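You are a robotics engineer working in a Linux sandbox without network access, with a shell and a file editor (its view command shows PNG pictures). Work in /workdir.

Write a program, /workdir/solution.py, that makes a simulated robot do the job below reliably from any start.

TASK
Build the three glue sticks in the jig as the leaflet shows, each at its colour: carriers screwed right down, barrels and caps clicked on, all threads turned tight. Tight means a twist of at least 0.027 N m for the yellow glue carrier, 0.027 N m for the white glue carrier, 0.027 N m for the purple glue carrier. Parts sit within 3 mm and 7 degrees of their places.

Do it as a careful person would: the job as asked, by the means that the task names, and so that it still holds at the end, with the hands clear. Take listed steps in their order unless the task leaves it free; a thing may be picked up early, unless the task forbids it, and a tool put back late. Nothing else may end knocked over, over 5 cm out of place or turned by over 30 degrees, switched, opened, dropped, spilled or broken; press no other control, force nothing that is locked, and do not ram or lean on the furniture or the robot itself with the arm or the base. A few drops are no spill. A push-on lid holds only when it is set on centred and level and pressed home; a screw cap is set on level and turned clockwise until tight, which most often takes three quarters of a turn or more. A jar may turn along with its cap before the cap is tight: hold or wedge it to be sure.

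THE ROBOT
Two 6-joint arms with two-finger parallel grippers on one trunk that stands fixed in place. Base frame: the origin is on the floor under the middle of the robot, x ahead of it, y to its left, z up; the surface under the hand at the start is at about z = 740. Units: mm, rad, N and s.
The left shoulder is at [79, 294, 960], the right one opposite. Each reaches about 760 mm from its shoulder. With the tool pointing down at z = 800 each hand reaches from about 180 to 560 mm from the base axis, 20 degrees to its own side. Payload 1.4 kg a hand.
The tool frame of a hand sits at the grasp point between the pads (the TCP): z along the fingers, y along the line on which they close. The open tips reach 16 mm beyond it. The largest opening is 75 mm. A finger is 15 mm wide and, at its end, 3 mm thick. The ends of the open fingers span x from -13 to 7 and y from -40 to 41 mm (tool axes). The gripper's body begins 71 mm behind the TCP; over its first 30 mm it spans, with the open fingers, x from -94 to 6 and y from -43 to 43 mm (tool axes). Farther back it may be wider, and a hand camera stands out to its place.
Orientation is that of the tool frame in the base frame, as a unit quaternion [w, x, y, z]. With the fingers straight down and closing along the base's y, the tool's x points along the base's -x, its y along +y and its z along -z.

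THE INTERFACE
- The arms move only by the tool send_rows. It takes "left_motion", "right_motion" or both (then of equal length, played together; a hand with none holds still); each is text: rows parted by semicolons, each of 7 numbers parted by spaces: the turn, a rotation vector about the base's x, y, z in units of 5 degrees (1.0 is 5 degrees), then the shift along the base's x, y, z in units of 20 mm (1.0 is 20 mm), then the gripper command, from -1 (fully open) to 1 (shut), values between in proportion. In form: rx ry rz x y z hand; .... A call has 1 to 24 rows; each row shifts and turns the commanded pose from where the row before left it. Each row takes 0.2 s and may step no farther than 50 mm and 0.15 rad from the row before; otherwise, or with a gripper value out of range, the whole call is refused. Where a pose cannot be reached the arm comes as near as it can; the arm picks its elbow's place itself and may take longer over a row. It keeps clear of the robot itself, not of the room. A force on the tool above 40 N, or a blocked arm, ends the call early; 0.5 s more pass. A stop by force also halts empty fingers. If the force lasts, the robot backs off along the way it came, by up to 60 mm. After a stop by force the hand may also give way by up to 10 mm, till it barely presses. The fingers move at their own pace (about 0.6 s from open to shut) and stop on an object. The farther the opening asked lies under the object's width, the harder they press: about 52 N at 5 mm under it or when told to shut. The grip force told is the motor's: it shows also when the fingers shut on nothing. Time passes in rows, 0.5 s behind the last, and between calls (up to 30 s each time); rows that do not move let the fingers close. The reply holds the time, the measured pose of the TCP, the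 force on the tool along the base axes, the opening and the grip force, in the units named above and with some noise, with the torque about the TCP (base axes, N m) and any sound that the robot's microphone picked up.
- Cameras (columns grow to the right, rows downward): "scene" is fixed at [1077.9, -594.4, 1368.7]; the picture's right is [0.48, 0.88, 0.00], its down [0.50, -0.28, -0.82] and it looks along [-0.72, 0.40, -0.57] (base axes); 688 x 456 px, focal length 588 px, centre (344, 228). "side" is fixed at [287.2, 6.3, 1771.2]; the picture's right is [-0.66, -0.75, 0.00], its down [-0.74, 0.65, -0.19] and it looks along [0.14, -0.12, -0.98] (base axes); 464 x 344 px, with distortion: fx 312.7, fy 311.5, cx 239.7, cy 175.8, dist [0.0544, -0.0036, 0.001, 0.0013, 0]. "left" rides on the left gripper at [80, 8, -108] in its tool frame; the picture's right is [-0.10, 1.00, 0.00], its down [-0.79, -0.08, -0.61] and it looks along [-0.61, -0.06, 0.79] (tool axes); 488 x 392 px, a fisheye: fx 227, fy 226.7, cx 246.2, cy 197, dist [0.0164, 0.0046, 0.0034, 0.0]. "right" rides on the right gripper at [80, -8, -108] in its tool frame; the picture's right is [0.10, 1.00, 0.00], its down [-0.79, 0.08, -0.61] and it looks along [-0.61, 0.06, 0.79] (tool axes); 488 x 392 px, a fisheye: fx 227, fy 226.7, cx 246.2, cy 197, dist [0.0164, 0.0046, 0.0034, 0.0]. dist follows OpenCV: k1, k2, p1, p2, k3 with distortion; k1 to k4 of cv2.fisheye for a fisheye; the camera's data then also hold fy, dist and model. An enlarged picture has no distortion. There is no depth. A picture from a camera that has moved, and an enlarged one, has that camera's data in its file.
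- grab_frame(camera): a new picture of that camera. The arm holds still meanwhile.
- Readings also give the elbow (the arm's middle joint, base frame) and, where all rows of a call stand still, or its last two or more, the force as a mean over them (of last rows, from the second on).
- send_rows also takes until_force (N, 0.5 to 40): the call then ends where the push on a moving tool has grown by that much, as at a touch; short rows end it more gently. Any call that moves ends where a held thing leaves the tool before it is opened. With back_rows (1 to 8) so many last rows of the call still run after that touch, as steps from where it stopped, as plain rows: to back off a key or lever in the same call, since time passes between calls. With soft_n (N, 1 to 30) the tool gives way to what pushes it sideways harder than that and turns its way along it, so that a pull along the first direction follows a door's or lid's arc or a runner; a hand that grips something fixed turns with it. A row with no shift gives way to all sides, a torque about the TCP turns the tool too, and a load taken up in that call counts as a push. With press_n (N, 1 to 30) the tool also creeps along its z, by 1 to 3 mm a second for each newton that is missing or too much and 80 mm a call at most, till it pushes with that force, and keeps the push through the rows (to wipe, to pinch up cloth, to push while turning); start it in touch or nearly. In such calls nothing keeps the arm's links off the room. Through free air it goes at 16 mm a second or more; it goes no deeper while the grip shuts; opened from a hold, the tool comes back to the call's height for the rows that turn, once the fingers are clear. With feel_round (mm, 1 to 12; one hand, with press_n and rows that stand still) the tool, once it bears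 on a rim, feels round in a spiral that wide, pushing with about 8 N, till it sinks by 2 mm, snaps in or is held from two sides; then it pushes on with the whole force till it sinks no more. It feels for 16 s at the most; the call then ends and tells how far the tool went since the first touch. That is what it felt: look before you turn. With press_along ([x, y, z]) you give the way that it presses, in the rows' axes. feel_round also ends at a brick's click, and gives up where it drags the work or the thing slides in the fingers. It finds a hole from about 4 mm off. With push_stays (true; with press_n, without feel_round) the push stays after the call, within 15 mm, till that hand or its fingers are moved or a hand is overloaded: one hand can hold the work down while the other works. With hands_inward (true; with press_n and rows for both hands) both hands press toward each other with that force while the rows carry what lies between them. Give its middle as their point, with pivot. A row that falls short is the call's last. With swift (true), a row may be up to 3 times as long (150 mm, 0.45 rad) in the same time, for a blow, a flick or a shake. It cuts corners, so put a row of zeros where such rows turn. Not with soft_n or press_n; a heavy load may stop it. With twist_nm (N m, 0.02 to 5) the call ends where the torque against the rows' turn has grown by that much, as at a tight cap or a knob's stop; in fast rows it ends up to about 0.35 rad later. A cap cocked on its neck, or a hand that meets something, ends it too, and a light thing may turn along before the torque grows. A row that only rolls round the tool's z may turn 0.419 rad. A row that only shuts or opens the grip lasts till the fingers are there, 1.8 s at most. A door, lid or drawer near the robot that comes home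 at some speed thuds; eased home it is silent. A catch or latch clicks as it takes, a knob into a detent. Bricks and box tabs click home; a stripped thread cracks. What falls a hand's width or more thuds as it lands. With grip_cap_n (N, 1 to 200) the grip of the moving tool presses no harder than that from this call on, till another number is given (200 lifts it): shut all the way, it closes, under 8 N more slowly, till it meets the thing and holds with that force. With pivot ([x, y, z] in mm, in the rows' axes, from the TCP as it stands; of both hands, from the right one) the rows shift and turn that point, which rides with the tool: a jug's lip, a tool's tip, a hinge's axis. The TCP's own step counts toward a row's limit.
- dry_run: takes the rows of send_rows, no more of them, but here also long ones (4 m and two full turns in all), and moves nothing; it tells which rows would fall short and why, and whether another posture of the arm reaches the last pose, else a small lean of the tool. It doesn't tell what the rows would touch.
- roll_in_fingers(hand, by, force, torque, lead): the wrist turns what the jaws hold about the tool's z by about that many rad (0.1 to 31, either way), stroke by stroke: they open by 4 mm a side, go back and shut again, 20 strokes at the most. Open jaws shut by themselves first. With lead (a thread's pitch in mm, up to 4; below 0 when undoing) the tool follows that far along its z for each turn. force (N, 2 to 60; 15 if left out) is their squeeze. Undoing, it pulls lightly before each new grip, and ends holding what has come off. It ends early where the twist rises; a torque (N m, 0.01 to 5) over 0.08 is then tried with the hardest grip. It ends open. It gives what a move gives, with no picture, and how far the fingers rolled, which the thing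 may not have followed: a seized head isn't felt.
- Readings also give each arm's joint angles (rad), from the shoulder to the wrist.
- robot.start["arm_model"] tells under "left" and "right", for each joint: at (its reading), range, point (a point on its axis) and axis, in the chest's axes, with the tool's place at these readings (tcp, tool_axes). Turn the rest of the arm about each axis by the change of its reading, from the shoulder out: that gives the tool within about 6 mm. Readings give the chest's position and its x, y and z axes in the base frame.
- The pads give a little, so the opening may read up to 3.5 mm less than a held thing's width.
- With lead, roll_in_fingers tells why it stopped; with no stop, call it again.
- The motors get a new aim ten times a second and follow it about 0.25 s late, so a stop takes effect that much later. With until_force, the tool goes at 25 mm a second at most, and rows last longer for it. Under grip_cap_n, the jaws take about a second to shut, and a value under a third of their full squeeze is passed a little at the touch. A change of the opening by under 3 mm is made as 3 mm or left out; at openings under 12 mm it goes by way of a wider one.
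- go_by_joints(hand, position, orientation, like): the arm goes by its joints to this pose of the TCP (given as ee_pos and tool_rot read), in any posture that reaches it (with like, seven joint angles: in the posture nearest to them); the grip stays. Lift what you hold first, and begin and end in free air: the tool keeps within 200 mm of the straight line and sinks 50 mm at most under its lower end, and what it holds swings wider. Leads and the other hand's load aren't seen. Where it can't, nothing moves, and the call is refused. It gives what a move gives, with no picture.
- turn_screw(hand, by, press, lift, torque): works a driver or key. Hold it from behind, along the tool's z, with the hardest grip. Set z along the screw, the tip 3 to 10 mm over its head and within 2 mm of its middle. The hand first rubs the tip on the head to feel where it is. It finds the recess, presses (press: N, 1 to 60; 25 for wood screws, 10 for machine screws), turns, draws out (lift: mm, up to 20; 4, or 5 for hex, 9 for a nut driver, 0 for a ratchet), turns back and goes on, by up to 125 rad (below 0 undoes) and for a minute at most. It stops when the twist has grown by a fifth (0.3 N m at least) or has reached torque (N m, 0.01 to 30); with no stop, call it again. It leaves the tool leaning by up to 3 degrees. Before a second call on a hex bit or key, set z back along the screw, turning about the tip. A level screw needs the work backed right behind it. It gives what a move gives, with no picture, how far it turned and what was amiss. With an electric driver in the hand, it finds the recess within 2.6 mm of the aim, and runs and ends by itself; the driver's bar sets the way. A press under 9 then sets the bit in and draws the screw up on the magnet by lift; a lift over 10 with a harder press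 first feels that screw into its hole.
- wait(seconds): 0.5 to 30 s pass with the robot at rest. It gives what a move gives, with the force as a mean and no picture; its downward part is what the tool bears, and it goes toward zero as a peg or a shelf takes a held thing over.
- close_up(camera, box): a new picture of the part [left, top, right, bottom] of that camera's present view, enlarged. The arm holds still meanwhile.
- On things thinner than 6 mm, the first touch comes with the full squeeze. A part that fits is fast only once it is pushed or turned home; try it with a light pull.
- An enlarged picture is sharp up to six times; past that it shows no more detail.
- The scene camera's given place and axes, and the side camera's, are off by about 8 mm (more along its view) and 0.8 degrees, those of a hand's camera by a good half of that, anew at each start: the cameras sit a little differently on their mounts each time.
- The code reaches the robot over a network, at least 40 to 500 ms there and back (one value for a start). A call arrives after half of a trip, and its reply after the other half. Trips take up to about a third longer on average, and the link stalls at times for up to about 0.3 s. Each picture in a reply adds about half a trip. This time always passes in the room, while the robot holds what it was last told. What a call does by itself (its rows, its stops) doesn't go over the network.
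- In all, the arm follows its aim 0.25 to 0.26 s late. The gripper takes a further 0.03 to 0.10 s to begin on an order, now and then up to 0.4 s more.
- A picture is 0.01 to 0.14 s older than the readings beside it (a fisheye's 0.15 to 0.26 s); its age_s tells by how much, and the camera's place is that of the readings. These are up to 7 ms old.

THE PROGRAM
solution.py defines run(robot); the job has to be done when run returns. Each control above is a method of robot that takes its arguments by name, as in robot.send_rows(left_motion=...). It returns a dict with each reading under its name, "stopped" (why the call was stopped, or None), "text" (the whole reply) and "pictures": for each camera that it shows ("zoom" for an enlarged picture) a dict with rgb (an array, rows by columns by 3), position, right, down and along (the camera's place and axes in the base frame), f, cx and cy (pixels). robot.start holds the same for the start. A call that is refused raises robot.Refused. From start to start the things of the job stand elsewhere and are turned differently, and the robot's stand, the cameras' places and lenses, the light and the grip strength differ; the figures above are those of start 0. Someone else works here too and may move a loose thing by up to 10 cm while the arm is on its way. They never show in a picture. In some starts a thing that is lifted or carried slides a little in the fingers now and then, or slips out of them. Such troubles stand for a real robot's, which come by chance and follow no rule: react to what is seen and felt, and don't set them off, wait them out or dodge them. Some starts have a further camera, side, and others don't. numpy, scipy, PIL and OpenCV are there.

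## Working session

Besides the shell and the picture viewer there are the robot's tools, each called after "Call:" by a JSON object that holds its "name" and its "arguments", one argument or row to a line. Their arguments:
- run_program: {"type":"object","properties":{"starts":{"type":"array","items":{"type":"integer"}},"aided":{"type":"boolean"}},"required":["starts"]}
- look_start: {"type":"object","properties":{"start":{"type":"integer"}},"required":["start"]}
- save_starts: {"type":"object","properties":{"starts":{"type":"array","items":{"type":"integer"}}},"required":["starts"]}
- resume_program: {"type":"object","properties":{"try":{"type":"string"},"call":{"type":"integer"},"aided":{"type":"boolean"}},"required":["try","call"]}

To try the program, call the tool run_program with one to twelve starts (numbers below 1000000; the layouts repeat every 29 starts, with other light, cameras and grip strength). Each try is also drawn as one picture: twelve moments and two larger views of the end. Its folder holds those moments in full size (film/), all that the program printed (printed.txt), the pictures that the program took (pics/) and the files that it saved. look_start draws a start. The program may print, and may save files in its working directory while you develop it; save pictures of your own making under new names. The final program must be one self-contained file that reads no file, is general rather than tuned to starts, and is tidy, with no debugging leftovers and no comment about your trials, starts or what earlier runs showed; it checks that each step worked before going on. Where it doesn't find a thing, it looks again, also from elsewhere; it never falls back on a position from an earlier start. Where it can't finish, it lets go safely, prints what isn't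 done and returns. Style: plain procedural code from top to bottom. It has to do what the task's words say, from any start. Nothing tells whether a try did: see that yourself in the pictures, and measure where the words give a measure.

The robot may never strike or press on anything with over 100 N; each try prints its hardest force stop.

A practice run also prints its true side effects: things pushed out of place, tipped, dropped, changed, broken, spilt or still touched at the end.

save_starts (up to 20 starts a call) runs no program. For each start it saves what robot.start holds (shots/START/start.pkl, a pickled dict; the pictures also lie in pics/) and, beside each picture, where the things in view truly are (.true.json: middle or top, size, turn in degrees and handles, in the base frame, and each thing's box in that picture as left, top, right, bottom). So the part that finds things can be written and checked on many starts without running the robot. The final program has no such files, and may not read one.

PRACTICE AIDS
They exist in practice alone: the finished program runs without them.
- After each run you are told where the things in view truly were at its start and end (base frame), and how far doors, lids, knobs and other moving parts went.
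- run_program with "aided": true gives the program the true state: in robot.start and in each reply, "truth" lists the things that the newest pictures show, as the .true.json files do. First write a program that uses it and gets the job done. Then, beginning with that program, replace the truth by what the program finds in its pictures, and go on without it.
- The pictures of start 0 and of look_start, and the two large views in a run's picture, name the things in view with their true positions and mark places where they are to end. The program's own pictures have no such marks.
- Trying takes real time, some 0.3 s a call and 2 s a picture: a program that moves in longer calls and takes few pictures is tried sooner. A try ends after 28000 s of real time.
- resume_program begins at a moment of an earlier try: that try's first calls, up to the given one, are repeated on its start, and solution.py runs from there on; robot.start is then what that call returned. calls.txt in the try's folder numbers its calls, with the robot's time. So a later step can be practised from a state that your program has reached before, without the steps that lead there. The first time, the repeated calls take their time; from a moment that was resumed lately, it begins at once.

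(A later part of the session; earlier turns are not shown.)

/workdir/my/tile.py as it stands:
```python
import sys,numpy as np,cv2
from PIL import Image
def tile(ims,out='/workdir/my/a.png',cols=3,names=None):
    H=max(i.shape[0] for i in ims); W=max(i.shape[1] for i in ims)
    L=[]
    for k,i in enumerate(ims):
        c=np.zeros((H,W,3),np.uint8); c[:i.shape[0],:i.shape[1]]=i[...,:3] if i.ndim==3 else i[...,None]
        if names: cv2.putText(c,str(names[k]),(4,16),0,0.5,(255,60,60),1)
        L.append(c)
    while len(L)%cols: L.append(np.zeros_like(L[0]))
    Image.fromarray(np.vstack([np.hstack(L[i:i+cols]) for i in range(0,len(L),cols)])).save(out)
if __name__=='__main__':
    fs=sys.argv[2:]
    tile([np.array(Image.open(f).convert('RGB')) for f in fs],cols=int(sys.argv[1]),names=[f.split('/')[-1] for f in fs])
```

```bash
cd /workdir && cat src/g_build.py my/dev.py my/dbg.py my/vn.py
```

```text
# ---------------------------------------------------------------- fitting the parts

def stack_picture(job, height):
    """A picture of a socket and a part so high over it, with the jig found anew in it; or None."""
    cell, top = job.cell, height + min(height_of(job.kind), 70)
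    pic = close_picture(job.arm, socket_of(cell, job.colour, top / 2 - 8)[1], top / 2 + 26)
    edges = visible_edges(pic, "jig", cell.jig, stacked(cell) + [(job.kind, socket_of(cell, job.colour, height))])
    for across in (7, 16):
        jig, match = locate(pic, lambda _: edges, [upright(cell.jig[1], yaw_of(cell.jig[0]))], across, across, 0.005)
        note("stack", "jig", pic, jig, match)  #dbg
        job.jig_match = match  #dbg
        if match > 0.6:
            cell.jig = jig
            return pic
    return None


def sight(job):
    """See where the held part is, counted from its socket. Tells whether it could."""
    cell = job.cell
    height = compose(tool_pose(job.arm), job.held)[1][2] - socket_of(cell, job.colour)[1][2]
    pic = stack_picture(job, height) if holding(job) else None
    part = pic and held_pose(job, pic, socket_of(cell, job.colour, SOCKET_DEPTH)[1][2] - 0.3)
    if part:
        job.place = compose(inverse(socket_of(cell, job.colour)), part)
        print("  sight", job.place[1], "lean", np.degrees(job.place[0][:2, 2]), "yaw %.1f" % np.degrees(wrap(yaw_of(job.place[0]), 60 * DEG)), "m %.2f %.2f" % (job.jig_match, job.match), "held", job.held[1], "F", job.arm.force)  #dbg
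    return bool(part)


def steer(job, point):
    """Step the held part from where it was seen to a point over its socket, upright and in line with it."""
    R = levelled(job.place[0])
    if job.kind == "knob":
        R = turn(-wrap(yaw_of(R), 60 * DEG) * UP) @ R
    socket = socket_of(job.cell, job.colour)
    now, goal = (compose(socket, compose(part, inverse(job.held))) for part in (job.place, (R, np.array(point))))
    send(job.arm, rows_between(now, goal, 4, 0.04) + [STILL] * 2)
    return sight(job)


def wiggle(job):
    """Circle a little, so that a part that is caught on an edge finds its way."""
    spin = 2 * DEG if job.kind == "knob" else 0.0
    poses = [upright([0, 0, 0])]
    poses += [upright([r * np.cos(a), r * np.sin(a), 0], spin * np.sin(1.5 * a))
              for r, a in zip(np.linspace(1, 3.5, 16), np.arange(16) * np.pi / 4)]
    send(job.arm, [rows_between(a, b, 10, 1)[0] for a, b in zip(poses, poses[1:] + poses[:1])] + [STILL] * 2)
    return sight(job)


def line_up(job, aside):
    """Glide down to just over the part's entry, with every step toward the socket's axis."""
    entry, close = ENTRY[job.kind], 0.35 if job.kind in ("knob", "cap") else 0.9
    for attempt in range(4):
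        for gap in (9, 5.5, 2.5):
            if (gap == 9 or job.place[1][2] > entry + gap + 1) and not steer(job, [*aside, entry + gap]):
                return False
        if np.linalg.norm(job.place[1][:2] - aside) < close * (1.3 + attempt / 2):
            break
    return True


def slide_down(job):
    """Slide the held part down by its stages; where it catches, wiggle, or lift it and try again."""
    stages = STAGES[job.kind]
    for aside in ([0, 0], [0, 0], [0.7, 0], [-0.7, 0], [0, 0.6], [0, -0.6], [1.5, 0], [-1.5, 0]):
        if job.place[1][2] > stages[0] + 2 and not line_up(job, aside):
            return False
        for stage in stages:
            if job.place[1][2] < stage + 1:
                continue
            if not steer(job, [*aside, stage]):
                return False
            if job.place[1][2] > stage + 2.2 and not wiggle(job):
                return False
            if job.place[1][2] > stage + 2.2:
                print("caught", job.kind, job.place[1])  #dbg
                nudge(job.arm, (job.place[1][2] - stage + 5) * UP)
                if not sight(job):
                    return False
                break
        else:
            return True
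    return False


def pushing(arm, anchor, lever, force):
    """The aim at which the soft joints push straight down with this force, lever mm from the tool."""
    here = anchor[0], np.r_[anchor[1][:2], arm.read[1][2]]
    joints = solve_joints(arm, here)[0]
    pose, slopes = forward(arm, joints)
    torques = slopes.T @ np.r_[-force * UP, np.cross(lever, -force * UP)]
    return compose(compose(forward(arm, joints + torques / JOINT_STIFFNESS)[0], inverse(pose)), here)


def press_home(job):
    """Push harder and harder, keeping the stick upright, till the part snaps on. Tells whether it did."""
    arm = job.arm
    arm.aim = anchor = arm.read
    arm.heard = ""
    lever = arm.read[0] @ job.held[1]
    for force in range(3, 37, 3):
        anchor = shifted(anchor, -0.5 * (job.place[1] + 25 * job.place[0][:, 2]) * [1, 1, 0])
        if not send(arm, rows_between(arm.aim, pushing(arm, anchor, lever, force), 4, 0.03) + [STILL] * 2):
            force = arm.force[2]
            arm.aim = pushing(arm, anchor, lever, force)
            break
        if "snap" in arm.heard or not sight(job) or np.hypot(*job.place[1][:2]) > 8:
            break
    print("pressed", force, arm.heard)  #dbg
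    for share in (0.5, 0.1, 0, 0):
        send(arm, rows_between(arm.aim, pushing(arm, anchor, lever, share * force), 4, 0.03) + [STILL] * 2)
    return "snap" in arm.heard


def stack_height(job, expected):
    """How high the free part stands on its socket's axis, or None if it is not there."""
    kind = job.kind
    pic = stack_picture(job, expected)
    if pic is None:
        return None
    socket = socket_of(job.cell, job.colour)

    def edges_at(pose):
        return visible_edges(pic, kind, pose, floor=socket[1][2] + SOCKET_DEPTH)

    heights = np.arange(REST[kind] - 2, max(expected + 8, STAGES[kind][-1] + 3), 1.0)
    scores = [edge_scores(pic, edges_at(pose), pose, np.zeros((1, 3)))[0]
              for pose in (socket_of(job.cell, job.colour, height) for height in heights)]
    pose, match = locate(pic, edges_at, [socket_of(job.cell, job.colour, heights[np.argmax(scores)])], 1.5, 0, 0.01)
    R, p = compose(inverse(socket), pose)
    note("free", kind, pic, pose, match)  #dbg
    print("  free", kind, p, "lean", np.degrees(R[:2, 2]), "m %.2f %.2f" % (job.jig_match, match))  #dbg
    return p[2] if match > 0.45 and np.hypot(*p[:2]) < 3 and lean_of(R) < 5 * DEG else None


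def stroke_yaws(job):
    """A tilt, and the yaws of the longest clockwise stroke that the hand can make round the socket."""
    arm, parts = job.arm, obstacles(job.cell, job.kind, job.colour)
    feet = [socket_of(job.cell, job.colour, height)[1] for height in (REST["carrier"], STAGES["carrier"][-1] + 10)]
    best = job.tilt, [job.goal_yaw]
    for tilt in TILTS[:-1]:
        yaws = []
        for yaw in heading(arm, feet[0]) + np.arange(80, -81, -8) * DEG:
            tools = [grasp_pose(foot, yaw, tilt, TIP["carrier"]) for foot in feet]
            free = is_clear(tools[0], 38, parts) and all(reachable(arm, tool) for tool in tools)
            yaws = yaws + [yaw] if free else []
            best = max(best, (tilt, yaws), key=lambda stroke: len(stroke[1]))
        if len(best[1]) > 15:
            break
    return best


def screw_down(job):
    """Turn the carrier down stroke by stroke, and on at the bottom till it slips in a light grip."""
    arm, rest, height = job.arm, REST["carrier"], job.place[1][2]
    tilt, yaws = stroke_yaws(job)
    yaw, sweep, past_bottom, heights = job.goal_yaw, yaws[0] - yaws[-1], 0.0, []
    print("strokes", np.degrees(tilt), np.degrees([yaws[0], yaws[-1]]))  #dbg

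    def tool(yaw, height):
        return grasp_pose(socket_of(job.cell, job.colour, height)[1], yaw, tilt, TIP["carrier"] - 0.5)

    while past_bottom < 150 * DEG:
        set_grip(arm, 38)
        back = np.linspace(yaw, yaws[0], 2 + int(abs(yaws[0] - yaw) / (8 * DEG)))
        move(arm, *(tool(a, height + 1) for a in back[1:]), step_mm=8, step_turn=0.149)
        height = stack_height(job, height)
        heights.append(height)
        if height is None or len(heights) > 60 or len(heights) > 720 * DEG / sweep and heights[0] - height < 2:
            return False
        past_bottom += sweep if height < rest + 1.2 else 0
        move(arm, tool(yaws[0], height), step_mm=8, rest=1)
        set_grip(arm, 0, grip_cap_n=9)
        heights_on = np.maximum(height - THREAD_PITCH * (yaws[0] - np.array(yaws)) / (2 * np.pi), rest)
        move(arm, *(tool(a, h - 1) for a, h in zip(yaws[1:], heights_on[1:])), step_turn=0.149, rest=1)
        yaw, height = yaws[-1], heights_on[-1]
    return True


def seat(job):
    """Bring the held part from over its socket to its end. Tells whether that was felt to work."""
    if not sight(job) or not slide_down(job):
        return False
    if job.kind == "carrier":
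        return screw_down(job)
    return press_home(job) if job.kind in ("barrel", "cap") else True


def fetch(cell, kind, colour):
    """Bring a part over its socket in the right hand. Gives that job, or None."""
    for _ in range(8):
        if (kind, colour) not in cell.loose and not search(cell, kind, colour):
            return None
        job = plan_fetch(cell, kind, colour)
        if job is None:
            return None
        print("== plan", kind, colour, job.arm.side, np.degrees([job.tilt, job.yaw, job.goal_yaw]), job.goal[1], "t", job.arm.robot.last["time_s"])  #dbg
        if not take(job):
            continue
        if not carry(job, ENTRY[kind] - REST[kind] + 14 if job.into_jig else 14):
            set_grip(job.arm, open_width(kind))
        elif job.into_jig:
            return job
        else:
            set_down(job)
    return None


def install(cell, kind, colour):
    job = fetch(cell, kind, colour)
    if job is None:
        return False
    worked = seat(job)
    let_go(job)
    height = stack_height(job, REST[kind])
    print("INSTALLED", kind, colour, worked, height)  #dbg
    return worked and height is not None and abs(height - REST[kind]) < 1.5


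# ---------------------------------------------------------------- the job

def set_up(robot, right, left):
    """Calibrate both arms on the jig, read its labels and survey both sides of it. Gives the cell, or None."""
    park(left)
    jig = calibrate(right, blue_plate(robot.start["pictures"]["scene"]))
    sockets = jig and read_labels(right, jig)
    if not sockets:
        return None
    cell = SimpleNamespace(right=right, left=left, jig=jig, sockets=sockets, loose={}, weights={}, last_seen={},
                           vacated=[], built={colour: [] for colour in COLOURS})
    take_turn(cell, left)
    jig_from_left = calibrate(left, jig[1])
    if jig_from_left:
        left.frame = compose(jig, inverse(jig_from_left))
    for side in (-1, 1):
        survey(cell, jig[1] + [-20, 280 * side, 0])
    return cell


def build(cell):
    """Do the leaflet's steps in their order, within each step the nearest part first."""
    for step, kind in enumerate(KINDS):
        for colour in sorted(COLOURS, key=lambda c: distance(cell.right, cell.loose.get((kind, c), cell.jig)[1])):
            if len(cell.built[colour]) == step:
                checkpoint(kind + "_" + colour, cell)  #dbg
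                if install(cell, kind, colour):
                    cell.built[colour].append(kind)


def run(robot):
    right, left = make_arm(robot, "right"), make_arm(robot, "left")
    cell = set_up(robot, right, left)
    if cell:
        build(cell)
    park(left)
    park(right)
    for colour in COLOURS:
        missing = [kind for kind in KINDS if not cell or kind not in cell.built[colour]]
        if missing:
            print("Not done on the %s stick: %s." % (colour, ", ".join(missing)))


import pickle, time, traceback, sys
NCALL=[0]
np.set_printoptions(precision=2,suppress=True,linewidth=200)
def extra(r): return ' | '.join(l for l in r['text'].split('\n') if not l.startswith(('left_','right_','time_s','chest','right joints','left joints','stops so far')))
class Rec:
    def __init__(s,robot): s.r=robot; s.start=robot.start; s.Refused=robot.Refused; s.say=False; s.last=robot.start; s.reply=robot.start; s.log=open('calls_full.txt','w',buffering=1)
    def __getattr__(s,n):
        def f(**k):
            r=getattr(s.r,n)(**k); NCALL[0]+=1; s.reply=r
            if 'time_s' in r and 'right_ee_pos' in r:
                s.last=r
                h=k.get('hand') or ('left' if 'left_motion' in k else 'right')
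                t=' '.join(map(str,('  [%d %.0fs]'%(BASE[0]+NCALL[0],r['time_s']),n,h[0],{a:b for a,b in k.items() if 'motion' not in a},r[h+'_ee_pos'],'F',r[h+'_ft_force'],'T',r[h+'_torque'],'op',r[h+'_opening'],r[h+'_finger_force'],r['stopped'] or '',extra(r)[:400])))
                s.log.write(t+'\n')
                if s.say or r['stopped'] or extra(r): print(t)
            elif 'heard' in r.get('text',''): print('PICTURE HEARD',r['text'])
            return r
        return f
def truth(r): return {t['name']:t for t in r.get('truth',[])}
NAMES={'knob':'twist knob','carrier':'glue carrier','core':'glue core','barrel':'stick barrel','cap':'sample cap'}
real_run=run
def run(robot):
    sys.stdout=open('out.txt','w',buffering=1)
    robot=Rec(robot); t0=time.time()
    try: (globals().get('body') or real_run)(robot)
    except Exception: traceback.print_exc(file=sys.stdout)
    print('END real %.0f cpu %.0f sim %.0f calls %d'%(time.time()-t0,time.process_time(),robot.last['time_s'],NCALL[0]))
def strip(o):
    if isinstance(o,dict): return {k:strip(v) for k,v in o.items() if k not in('tones','edges','fingers','robot')}
    if isinstance(o,SimpleNamespace): return SimpleNamespace(**strip(vars(o)))
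    if isinstance(o,(list,tuple)): return type(o)(strip(v) for v in o)
    return o
NN=[0,None]
def note(*a):
    a=list(strip(a)); same=a[2]['rgb'] is NN[1]; NN[1]=a[2]['rgb']
    a[2]['rgb']=None if same else cv2.imencode('.png',a[2]['rgb'],[cv2.IMWRITE_PNG_COMPRESSION,1])[1]
    a[2]['call']=BASE[0]+NCALL[0]
    with open('notes.pkl','ab') as f: pickle.dump(a,f)
    print('#%d'%NN[0],end=' '); NN[0]+=1
BASE=[0]
def checkpoint(name,state):
    print('CHECKPOINT',name,'call',BASE[0]+NCALL[0]); pickle.dump((BASE[0]+NCALL[0],strip(state)),open('ck_%s.pkl'%name,'wb'))
def restore(robot,run,name):
    BASE[0],state=pickle.load(open('/workdir/runs/%s/ck_%s.pkl'%(run,name),'rb'))
    def fix(o):
        if isinstance(o,SimpleNamespace):
            if hasattr(o,'side'): o.robot=robot
            for v in list(vars(o).values()): fix(v)
        elif isinstance(o,dict): [fix(v) for v in o.values()]
        elif isinstance(o,(list,tuple)): [fix(v) for v in o]
    fix(state); return state
def show(p): return '%s ax %s yaw %.1f'%(p[1],np.degrees(np.arcsin(p[0][:2,2])),np.degrees(yaw_of(p[0])))
import sys,pickle,glob,time
sys.path.insert(0,'/workdir/my')
from tile import tile
import numpy as np, cv2
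np.set_printoptions(precision=2,suppress=True,linewidth=200)
def src(*names):
    fs=sorted(glob.glob('/workdir/src/*.py')); return ''.join(open(f).read() for f in fs if not names or f.split('/')[-1][0] in names)
def load(n,s=None):
    f=sorted(glob.glob(f'/workdir/runs/{n:03d}_start{"*" if s is None else s}/log.pkl'))[0]
    return pickle.load(open(f,'rb'))
def pics(L,kind='zoom'):
    out=[]; last=None
    for i,(n,k,r) in enumerate(L):
        if 'left_ee_pos' in r: last=r
        for c,p in r.get('pictures',{}).items():
            if kind is None or c==kind: out.append(dict(p,i=i,cam=k.get('camera',c),last=last,truth=r.get('truth')))
    return out
exec(src())
def draw(pic,edges,pose,im=None,col=(255,0,0)):
    im=pic['rgb'].copy() if im is None else im
    if len(edges)==0: return im
    uv,n=image_edges(pic,edges,pose)
    for u in uv: cv2.circle(im,(int(np.clip(u[0]-0.5,-999,999)*16),int(np.clip(u[1]-0.5,-999,999)*16)),14,col,-1,cv2.LINE_AA,4)
    return im
def flip(im): return np.ascontiguousarray(im[::-1,::-1])
def folder(r,s=None): return sorted(glob.glob('/workdir/runs/%03d_start%s'%(int(r),'*' if s is None else s)))[0]
def notes(r,s=None,want=None):
    out=[]; last=None
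    with open(folder(r,s)+'/notes.pkl','rb') as f:
        while True:
            try: n=pickle.load(f)
            except Exception: break
            if n[2]['rgb'] is None: n[2]['rgb']=last
            last=n[2]['rgb']; out.append(n)
    return out
def pic_of(n): return dict(n[2],rgb=cv2.imdecode(n[2]['rgb'],cv2.IMREAD_COLOR))
def note(*a): pass
def show(p): return '%s ax %s yaw %.1f'%(p[1],np.degrees(np.arcsin(p[0][:2,2])),np.degrees(yaw_of(p[0])))
from dbg import *
import os
N=notes(sys.argv[1],sys.argv[2])
sel=[int(a) for a in sys.argv[3].split(',')] if len(sys.argv)>3 else range(len(N))[-6:]
ims=[];names=[]
for i in sel:
    n=N[i]; pic=pic_of(n)
    im=pic['rgb'].copy() if n[3] is None or n[0]=='scan' or os.environ.get('RAW') else draw(pic,visible_edges(pic,n[1],n[3]),n[3])
    ims.append(flip(im)); names.append('%d %s %s %.2f'%(i,n[0],n[1],n[4]))
tile(ims,names=names,cols=min(len(ims),3 if len(ims)!=4 else 2)); print(len(N))
```

Call:
{"name": "run_program", "arguments": {
  "starts": [0,5]
}}

```text
start 0: the program ran to its end; ended at 1310 s after 901 calls; force stops 0; side effects: none; picture: runs/026_start0/film.png
truly, at the start (base frame, mm): yellow twist knob middle [476.0, 78.0, 774.0], turned -111.0 degrees; yellow glue core middle [523.0, -21.0, 778.0], turned -111.0 degrees; white twist knob middle [449.0, 8.0, 774.0], turned -111.0 degrees; white glue core middle [578.0, 118.0, 778.0], turned -111.0 degrees; purple twist knob middle [503.0, 147.0, 774.0], turned -111.0 degrees; purple glue core middle [550.0, 49.0, 778.0], turned -111.0 degrees; yellow glue carrier middle [374.0, 37.0, 750.0], turned -111.0 degrees; yellow stick barrel middle [500.0, -552.0, 786.0], turned -103.0 degrees; yellow sample cap middle [371.0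, -599.0, 758.0], turned -103.0 degrees; white glue carrier middle [401.0, 107.0, 750.0], turned -111.0 degrees; white stick barrel middle [516.0, -479.0, 786.0], turned -103.0 degrees; white sample cap middle [404.0, -453.0, 758.0], turned -103.0 degrees; purple glue carrier middle [429.0, 177.0, 750.0], turned -111.0 degrees; purple stick barrel middle [483.0, -625.0, 786.0], turned -103.0 degrees; purple sample cap middle [388.0, -526.0, 758.0], turned -103.0 degrees; kitting tray middle [476.0, 78.0, 745.0], turned -111.0 degrees
truly, at the end (base frame, mm): yellow twist knob middle [470.0, -120.0, 783.0], turned -151.0 degrees; yellow glue core middle [469.0, -120.0, 818.0], turned -120.0 degrees; white twist knob middle [470.0, -200.0, 783.0], turned -150.0 degrees; white glue core middle [469.0, -201.0, 818.0], turned -167.0 degrees; purple twist knob middle [470.0, -280.0, 783.0], turned -151.0 degrees; purple glue core middle [470.0, -280.0, 818.0], turned -143.0 degrees; yellow glue carrier middle [470.0, -120.0, 778.0], turned 43.0 degrees; yellow stick barrel middle [470.0, -120.0, 808.0], turned -49.0 degrees; yellow sample cap middle [470.0, -120.0, 851.0], turned -34.0 degrees; white glue carrier middle [470.0, -200.0, 778.0], turned 31.0 degrees; white stick barrel middle [470.0, -200.0, 808.0], turned -67.0 degrees; white sample cap middle [470.0, -200.0, 851.0], turned -64.0 degrees; purple glue carrier middle [470.0, -280.0, 778.0], turned 17.0 degrees; purple stick barrel middle [470.0, -280.0, 808.0], turned -60.0 degrees; purple sample cap middle [470.0, -280.0, 851.0], turned -65.0 degrees; kitting tray middle [441.0, -538.0, 745.0], turned -103.0 degrees

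start 5: the program ran to its end; ended at 186 s after 118 calls; force stops 0; side effects: wj yellow knob is still touched; picture: runs/026_start5/film.png
truly, at the start (base frame, mm): yellow twist knob middle [397.0, 190.0, 774.0], turned -60.0 degrees; yellow glue core middle [503.0, 165.0, 778.0], turned -60.0 degrees; white twist knob middle [434.0, 125.0, 774.0], turned -60.0 degrees; white glue core middle [428.0, 295.0, 778.0], turned -60.0 degrees; purple twist knob middle [359.0, 255.0, 774.0], turned -60.0 degrees; purple glue core middle [466.0, 230.0, 778.0], turned -60.0 degrees; yellow glue carrier middle [365.0, 85.0, 750.0], turned -60.0 degrees; yellow stick barrel middle [434.0, -438.0, 786.0], turned -111.0 degrees; yellow sample cap middle [300.0, -466.0, 758.0], turned -111.0 degrees; white glue carrier middle [327.0, 150.0, 750.0], turned -60.0 degrees; white stick barrel middle [462.0, -368.0, 786.0], turned -111.0 degrees; white sample cap middle [354.0, -326.0, 758.0], turned -111.0 degrees; purple glue carrier middle [290.0, 215.0, 750.0], turned -60.0 degrees; purple stick barrel middle [407.0, -508.0, 786.0], turned -111.0 degrees; purple sample cap middle [327.0, -396.0, 758.0], turned -111.0 degrees; kitting tray middle [378.0, -416.0, 745.0], turned -111.0 degrees
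truly, at the end (base frame, mm): yellow twist knob middle [419.0, -71.0, 805.0], turned -30.0 degrees; yellow glue core middle [503.0, 165.0, 778.0], turned -60.0 degrees; white twist knob middle [420.0, -151.0, 783.0], turned -90.0 degrees; white glue core middle [428.0, 295.0, 778.0], turned -60.0 degrees; purple twist knob middle [359.0, 255.0, 774.0], turned -60.0 degrees; purple glue core middle [466.0, 230.0, 778.0], turned -60.0 degrees; yellow glue carrier middle [365.0, 85.0, 750.0], turned -60.0 degrees; yellow stick barrel middle [434.0, -438.0, 786.0], turned -111.0 degrees; yellow sample cap middle [300.0, -466.0, 758.0], turned -111.0 degrees; white glue carrier middle [327.0, 150.0, 750.0], turned -60.0 degrees; white stick barrel middle [462.0, -368.0, 786.0], turned -111.0 degrees; white sample cap middle [354.0, -326.0, 758.0], turned -111.0 degrees; purple glue carrier middle [290.0, 215.0, 750.0], turned -60.0 degrees; purple stick barrel middle [407.0, -508.0, 786.0], turned -111.0 degrees; purple sample cap middle [327.0, -396.0, 758.0], turned -111.0 degrees; kitting tray middle [397.0, 190.0, 745.0], turned -60.0 degrees
```

View /workdir/runs/026_start0/film.png

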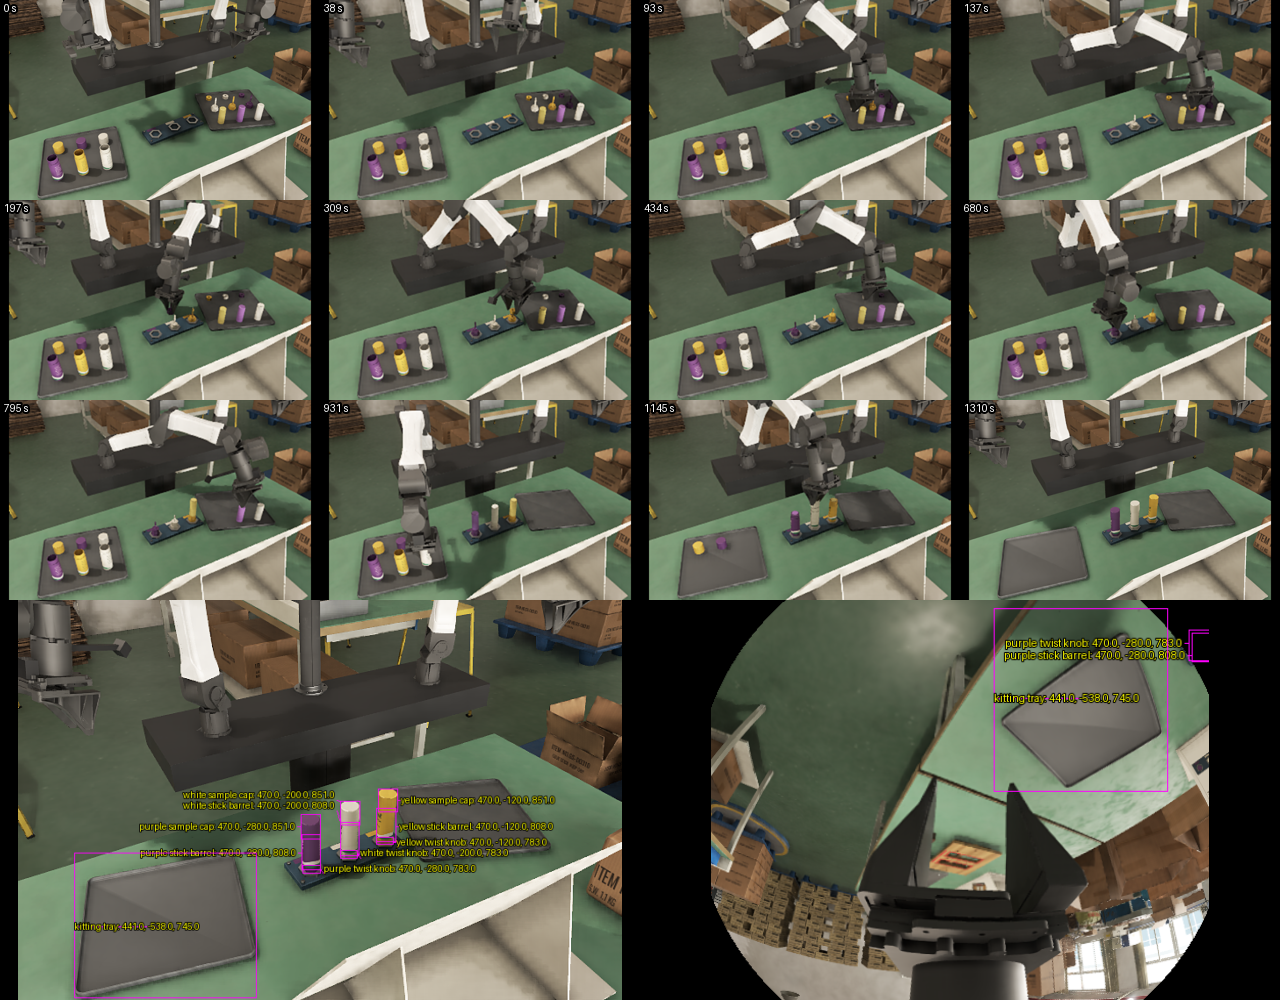

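```bash
cd /workdir; tail -n 45 runs/026_start5/out.txt | cut -c1-260; wc runs/026_start0/out.txt; tail -n 2 runs/026_start0/out.txt
```

```text
#36 #37   sight [-0.01  0.57 13.7 ] lean [0.16 0.04] yaw 0.0 m 0.96 0.85 held [ 4.46  0.16 22.65] F [ 1.4  0.3 -1.8]
#38 #39   sight [-1.46 -0.16 11.12] lean [-0.12 -0.04] yaw 0.0 m 0.94 0.89 held [ 4.44  0.14 22.68] F [ 1.8  0.6 -0.7]
#40 #41   sight [0.95 0.5  9.43] lean [0.24 0.12] yaw 0.0 m 0.93 0.85 held [ 4.44  0.16 22.67] F [-2.5 -1.5  1.2]
#42 #43   sight [ 0.34 -0.36 12.93] lean [-0.03  0.03] yaw -0.0 m 0.95 0.88 held [ 4.44  0.11 22.69] F [ 2.7  1.8 -0.4]
#44 #45   sight [ 0.16 -0.52 12.41] lean [-0.06  0.04] yaw -0.1 m 0.94 0.88 held [ 4.42  0.11 22.72] F [0.5 0.5 1.2]
#46 #47   sight [-0.51 -0.49  8.93] lean [-0.09 -0.05] yaw -0.0 m 0.94 0.87 held [ 4.42  0.13 22.73] F [ 0.1 -0.1  0.4]
#48 #49   sight [0.74 0.38 0.71] lean [0.38 0.23] yaw -0.0 m 0.89 0.85 held [ 4.35  0.11 22.76] F [ 0.1 -0.4  3.3]
#50 #51   free knob [ 0.65 -0.44  0.22] lean [0.02 0.01] m 0.92 0.83
INSTALLED knob white True 0.21798278314395247
CHECKPOINT knob_yellow call 105
== plan knob yellow right [30.   30.16 59.97] [420.62 -75.86 753.33] t 161.1
#52 seen right [('knob', 'purple', 40, [366.0, 256.0, 744.0]), ('knob', 'yellow', 45, [404.0, 188.0, 744.0])]
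#53 gauge knob [401.72 186.43 747.92] ax [-0.03 -0.41] yaw 29.5 0.84
#54 gauge knob [400.5  186.95 748.02] ax [ 0.01 -0.59] yaw 29.9 0.88
gripped knob yellow held [ 7.96  0.   23.33] ax [-29.52  -0.06] yaw 0.1 y 0.09379662763444685 opening 25.7
#55 lifted [ 6.93  0.08 22.83] ax [-29.55  -0.3 ] yaw 1.1 0.88
Traceback (most recent call last):
  File "solution.py", line 1268, in run
    try: (globals().get('body') or real_run)(robot)
         ~~~~~~~~~~~~~~~~~~~~~~~~~~~~~~~~~~~^^^^^^^
  File "solution.py", line 1235, in run
    build(cell)
    ~~~~~^^^^^^
  File "solution.py", line 1227, in build
    if install(cell, kind, colour):
       ~~~~~~~^^^^^^^^^^^^^^^^^^^^
  File "solution.py", line 1194, in install
    worked = seat(job)
  File "solution.py", line 1163, in seat
    if not sight(job) or not slide_down(job):
           ~~~~~^^^^^
  File "solution.py", line 1002, in sight
    pic = stack_picture(job, height) if holding(job) else None
          ~~~~~~~~~~~~~^^^^^^^^^^^^^
  File "solution.py", line 989, in stack_picture
    jig, match = locate(pic, lambda _: edges, [upright(cell.jig[1], yaw_of(cell.jig[0]))], across, across, 0.005)
                 ~~~~~~^^^^^^^^^^^^^^^^^^^^^^^^^^^^^^^^^^^^^^^^^^^^^^^^^^^^^^^^^^^^^^^^^^^^^^^^^^^^^^^^^^^^^^^^^^
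  File "solution.py", line 541, in locate
    finds += [best_shift(pic, edges[::1 + len(edges) // 120], shifted(pose, depth * unit(ray)), across)
              ~~~~~~~~~~^^^^^^^^^^^^^^^^^^^^^^^^^^^^^^^^^^^^^^^^^^^^^^^^^^^^^^^^^^^^^^^^^^^^^^^^^^^^^^^
  File "solution.py", line 530, in best_shift
    row, column = np.unravel_index(scores.argmax(), scores.shape)
                                   ~~~~~~~~~~~~~^^
ValueError: attempt to get argmax of an empty sequence
END real 185 cpu 19 sim 185 calls 118
  399  7253 39225 runs/026_start0/out.txt
INSTALLED cap yellow True 83.15812987390075
END real 1548 cpu 93 sim 1310 calls 901
```

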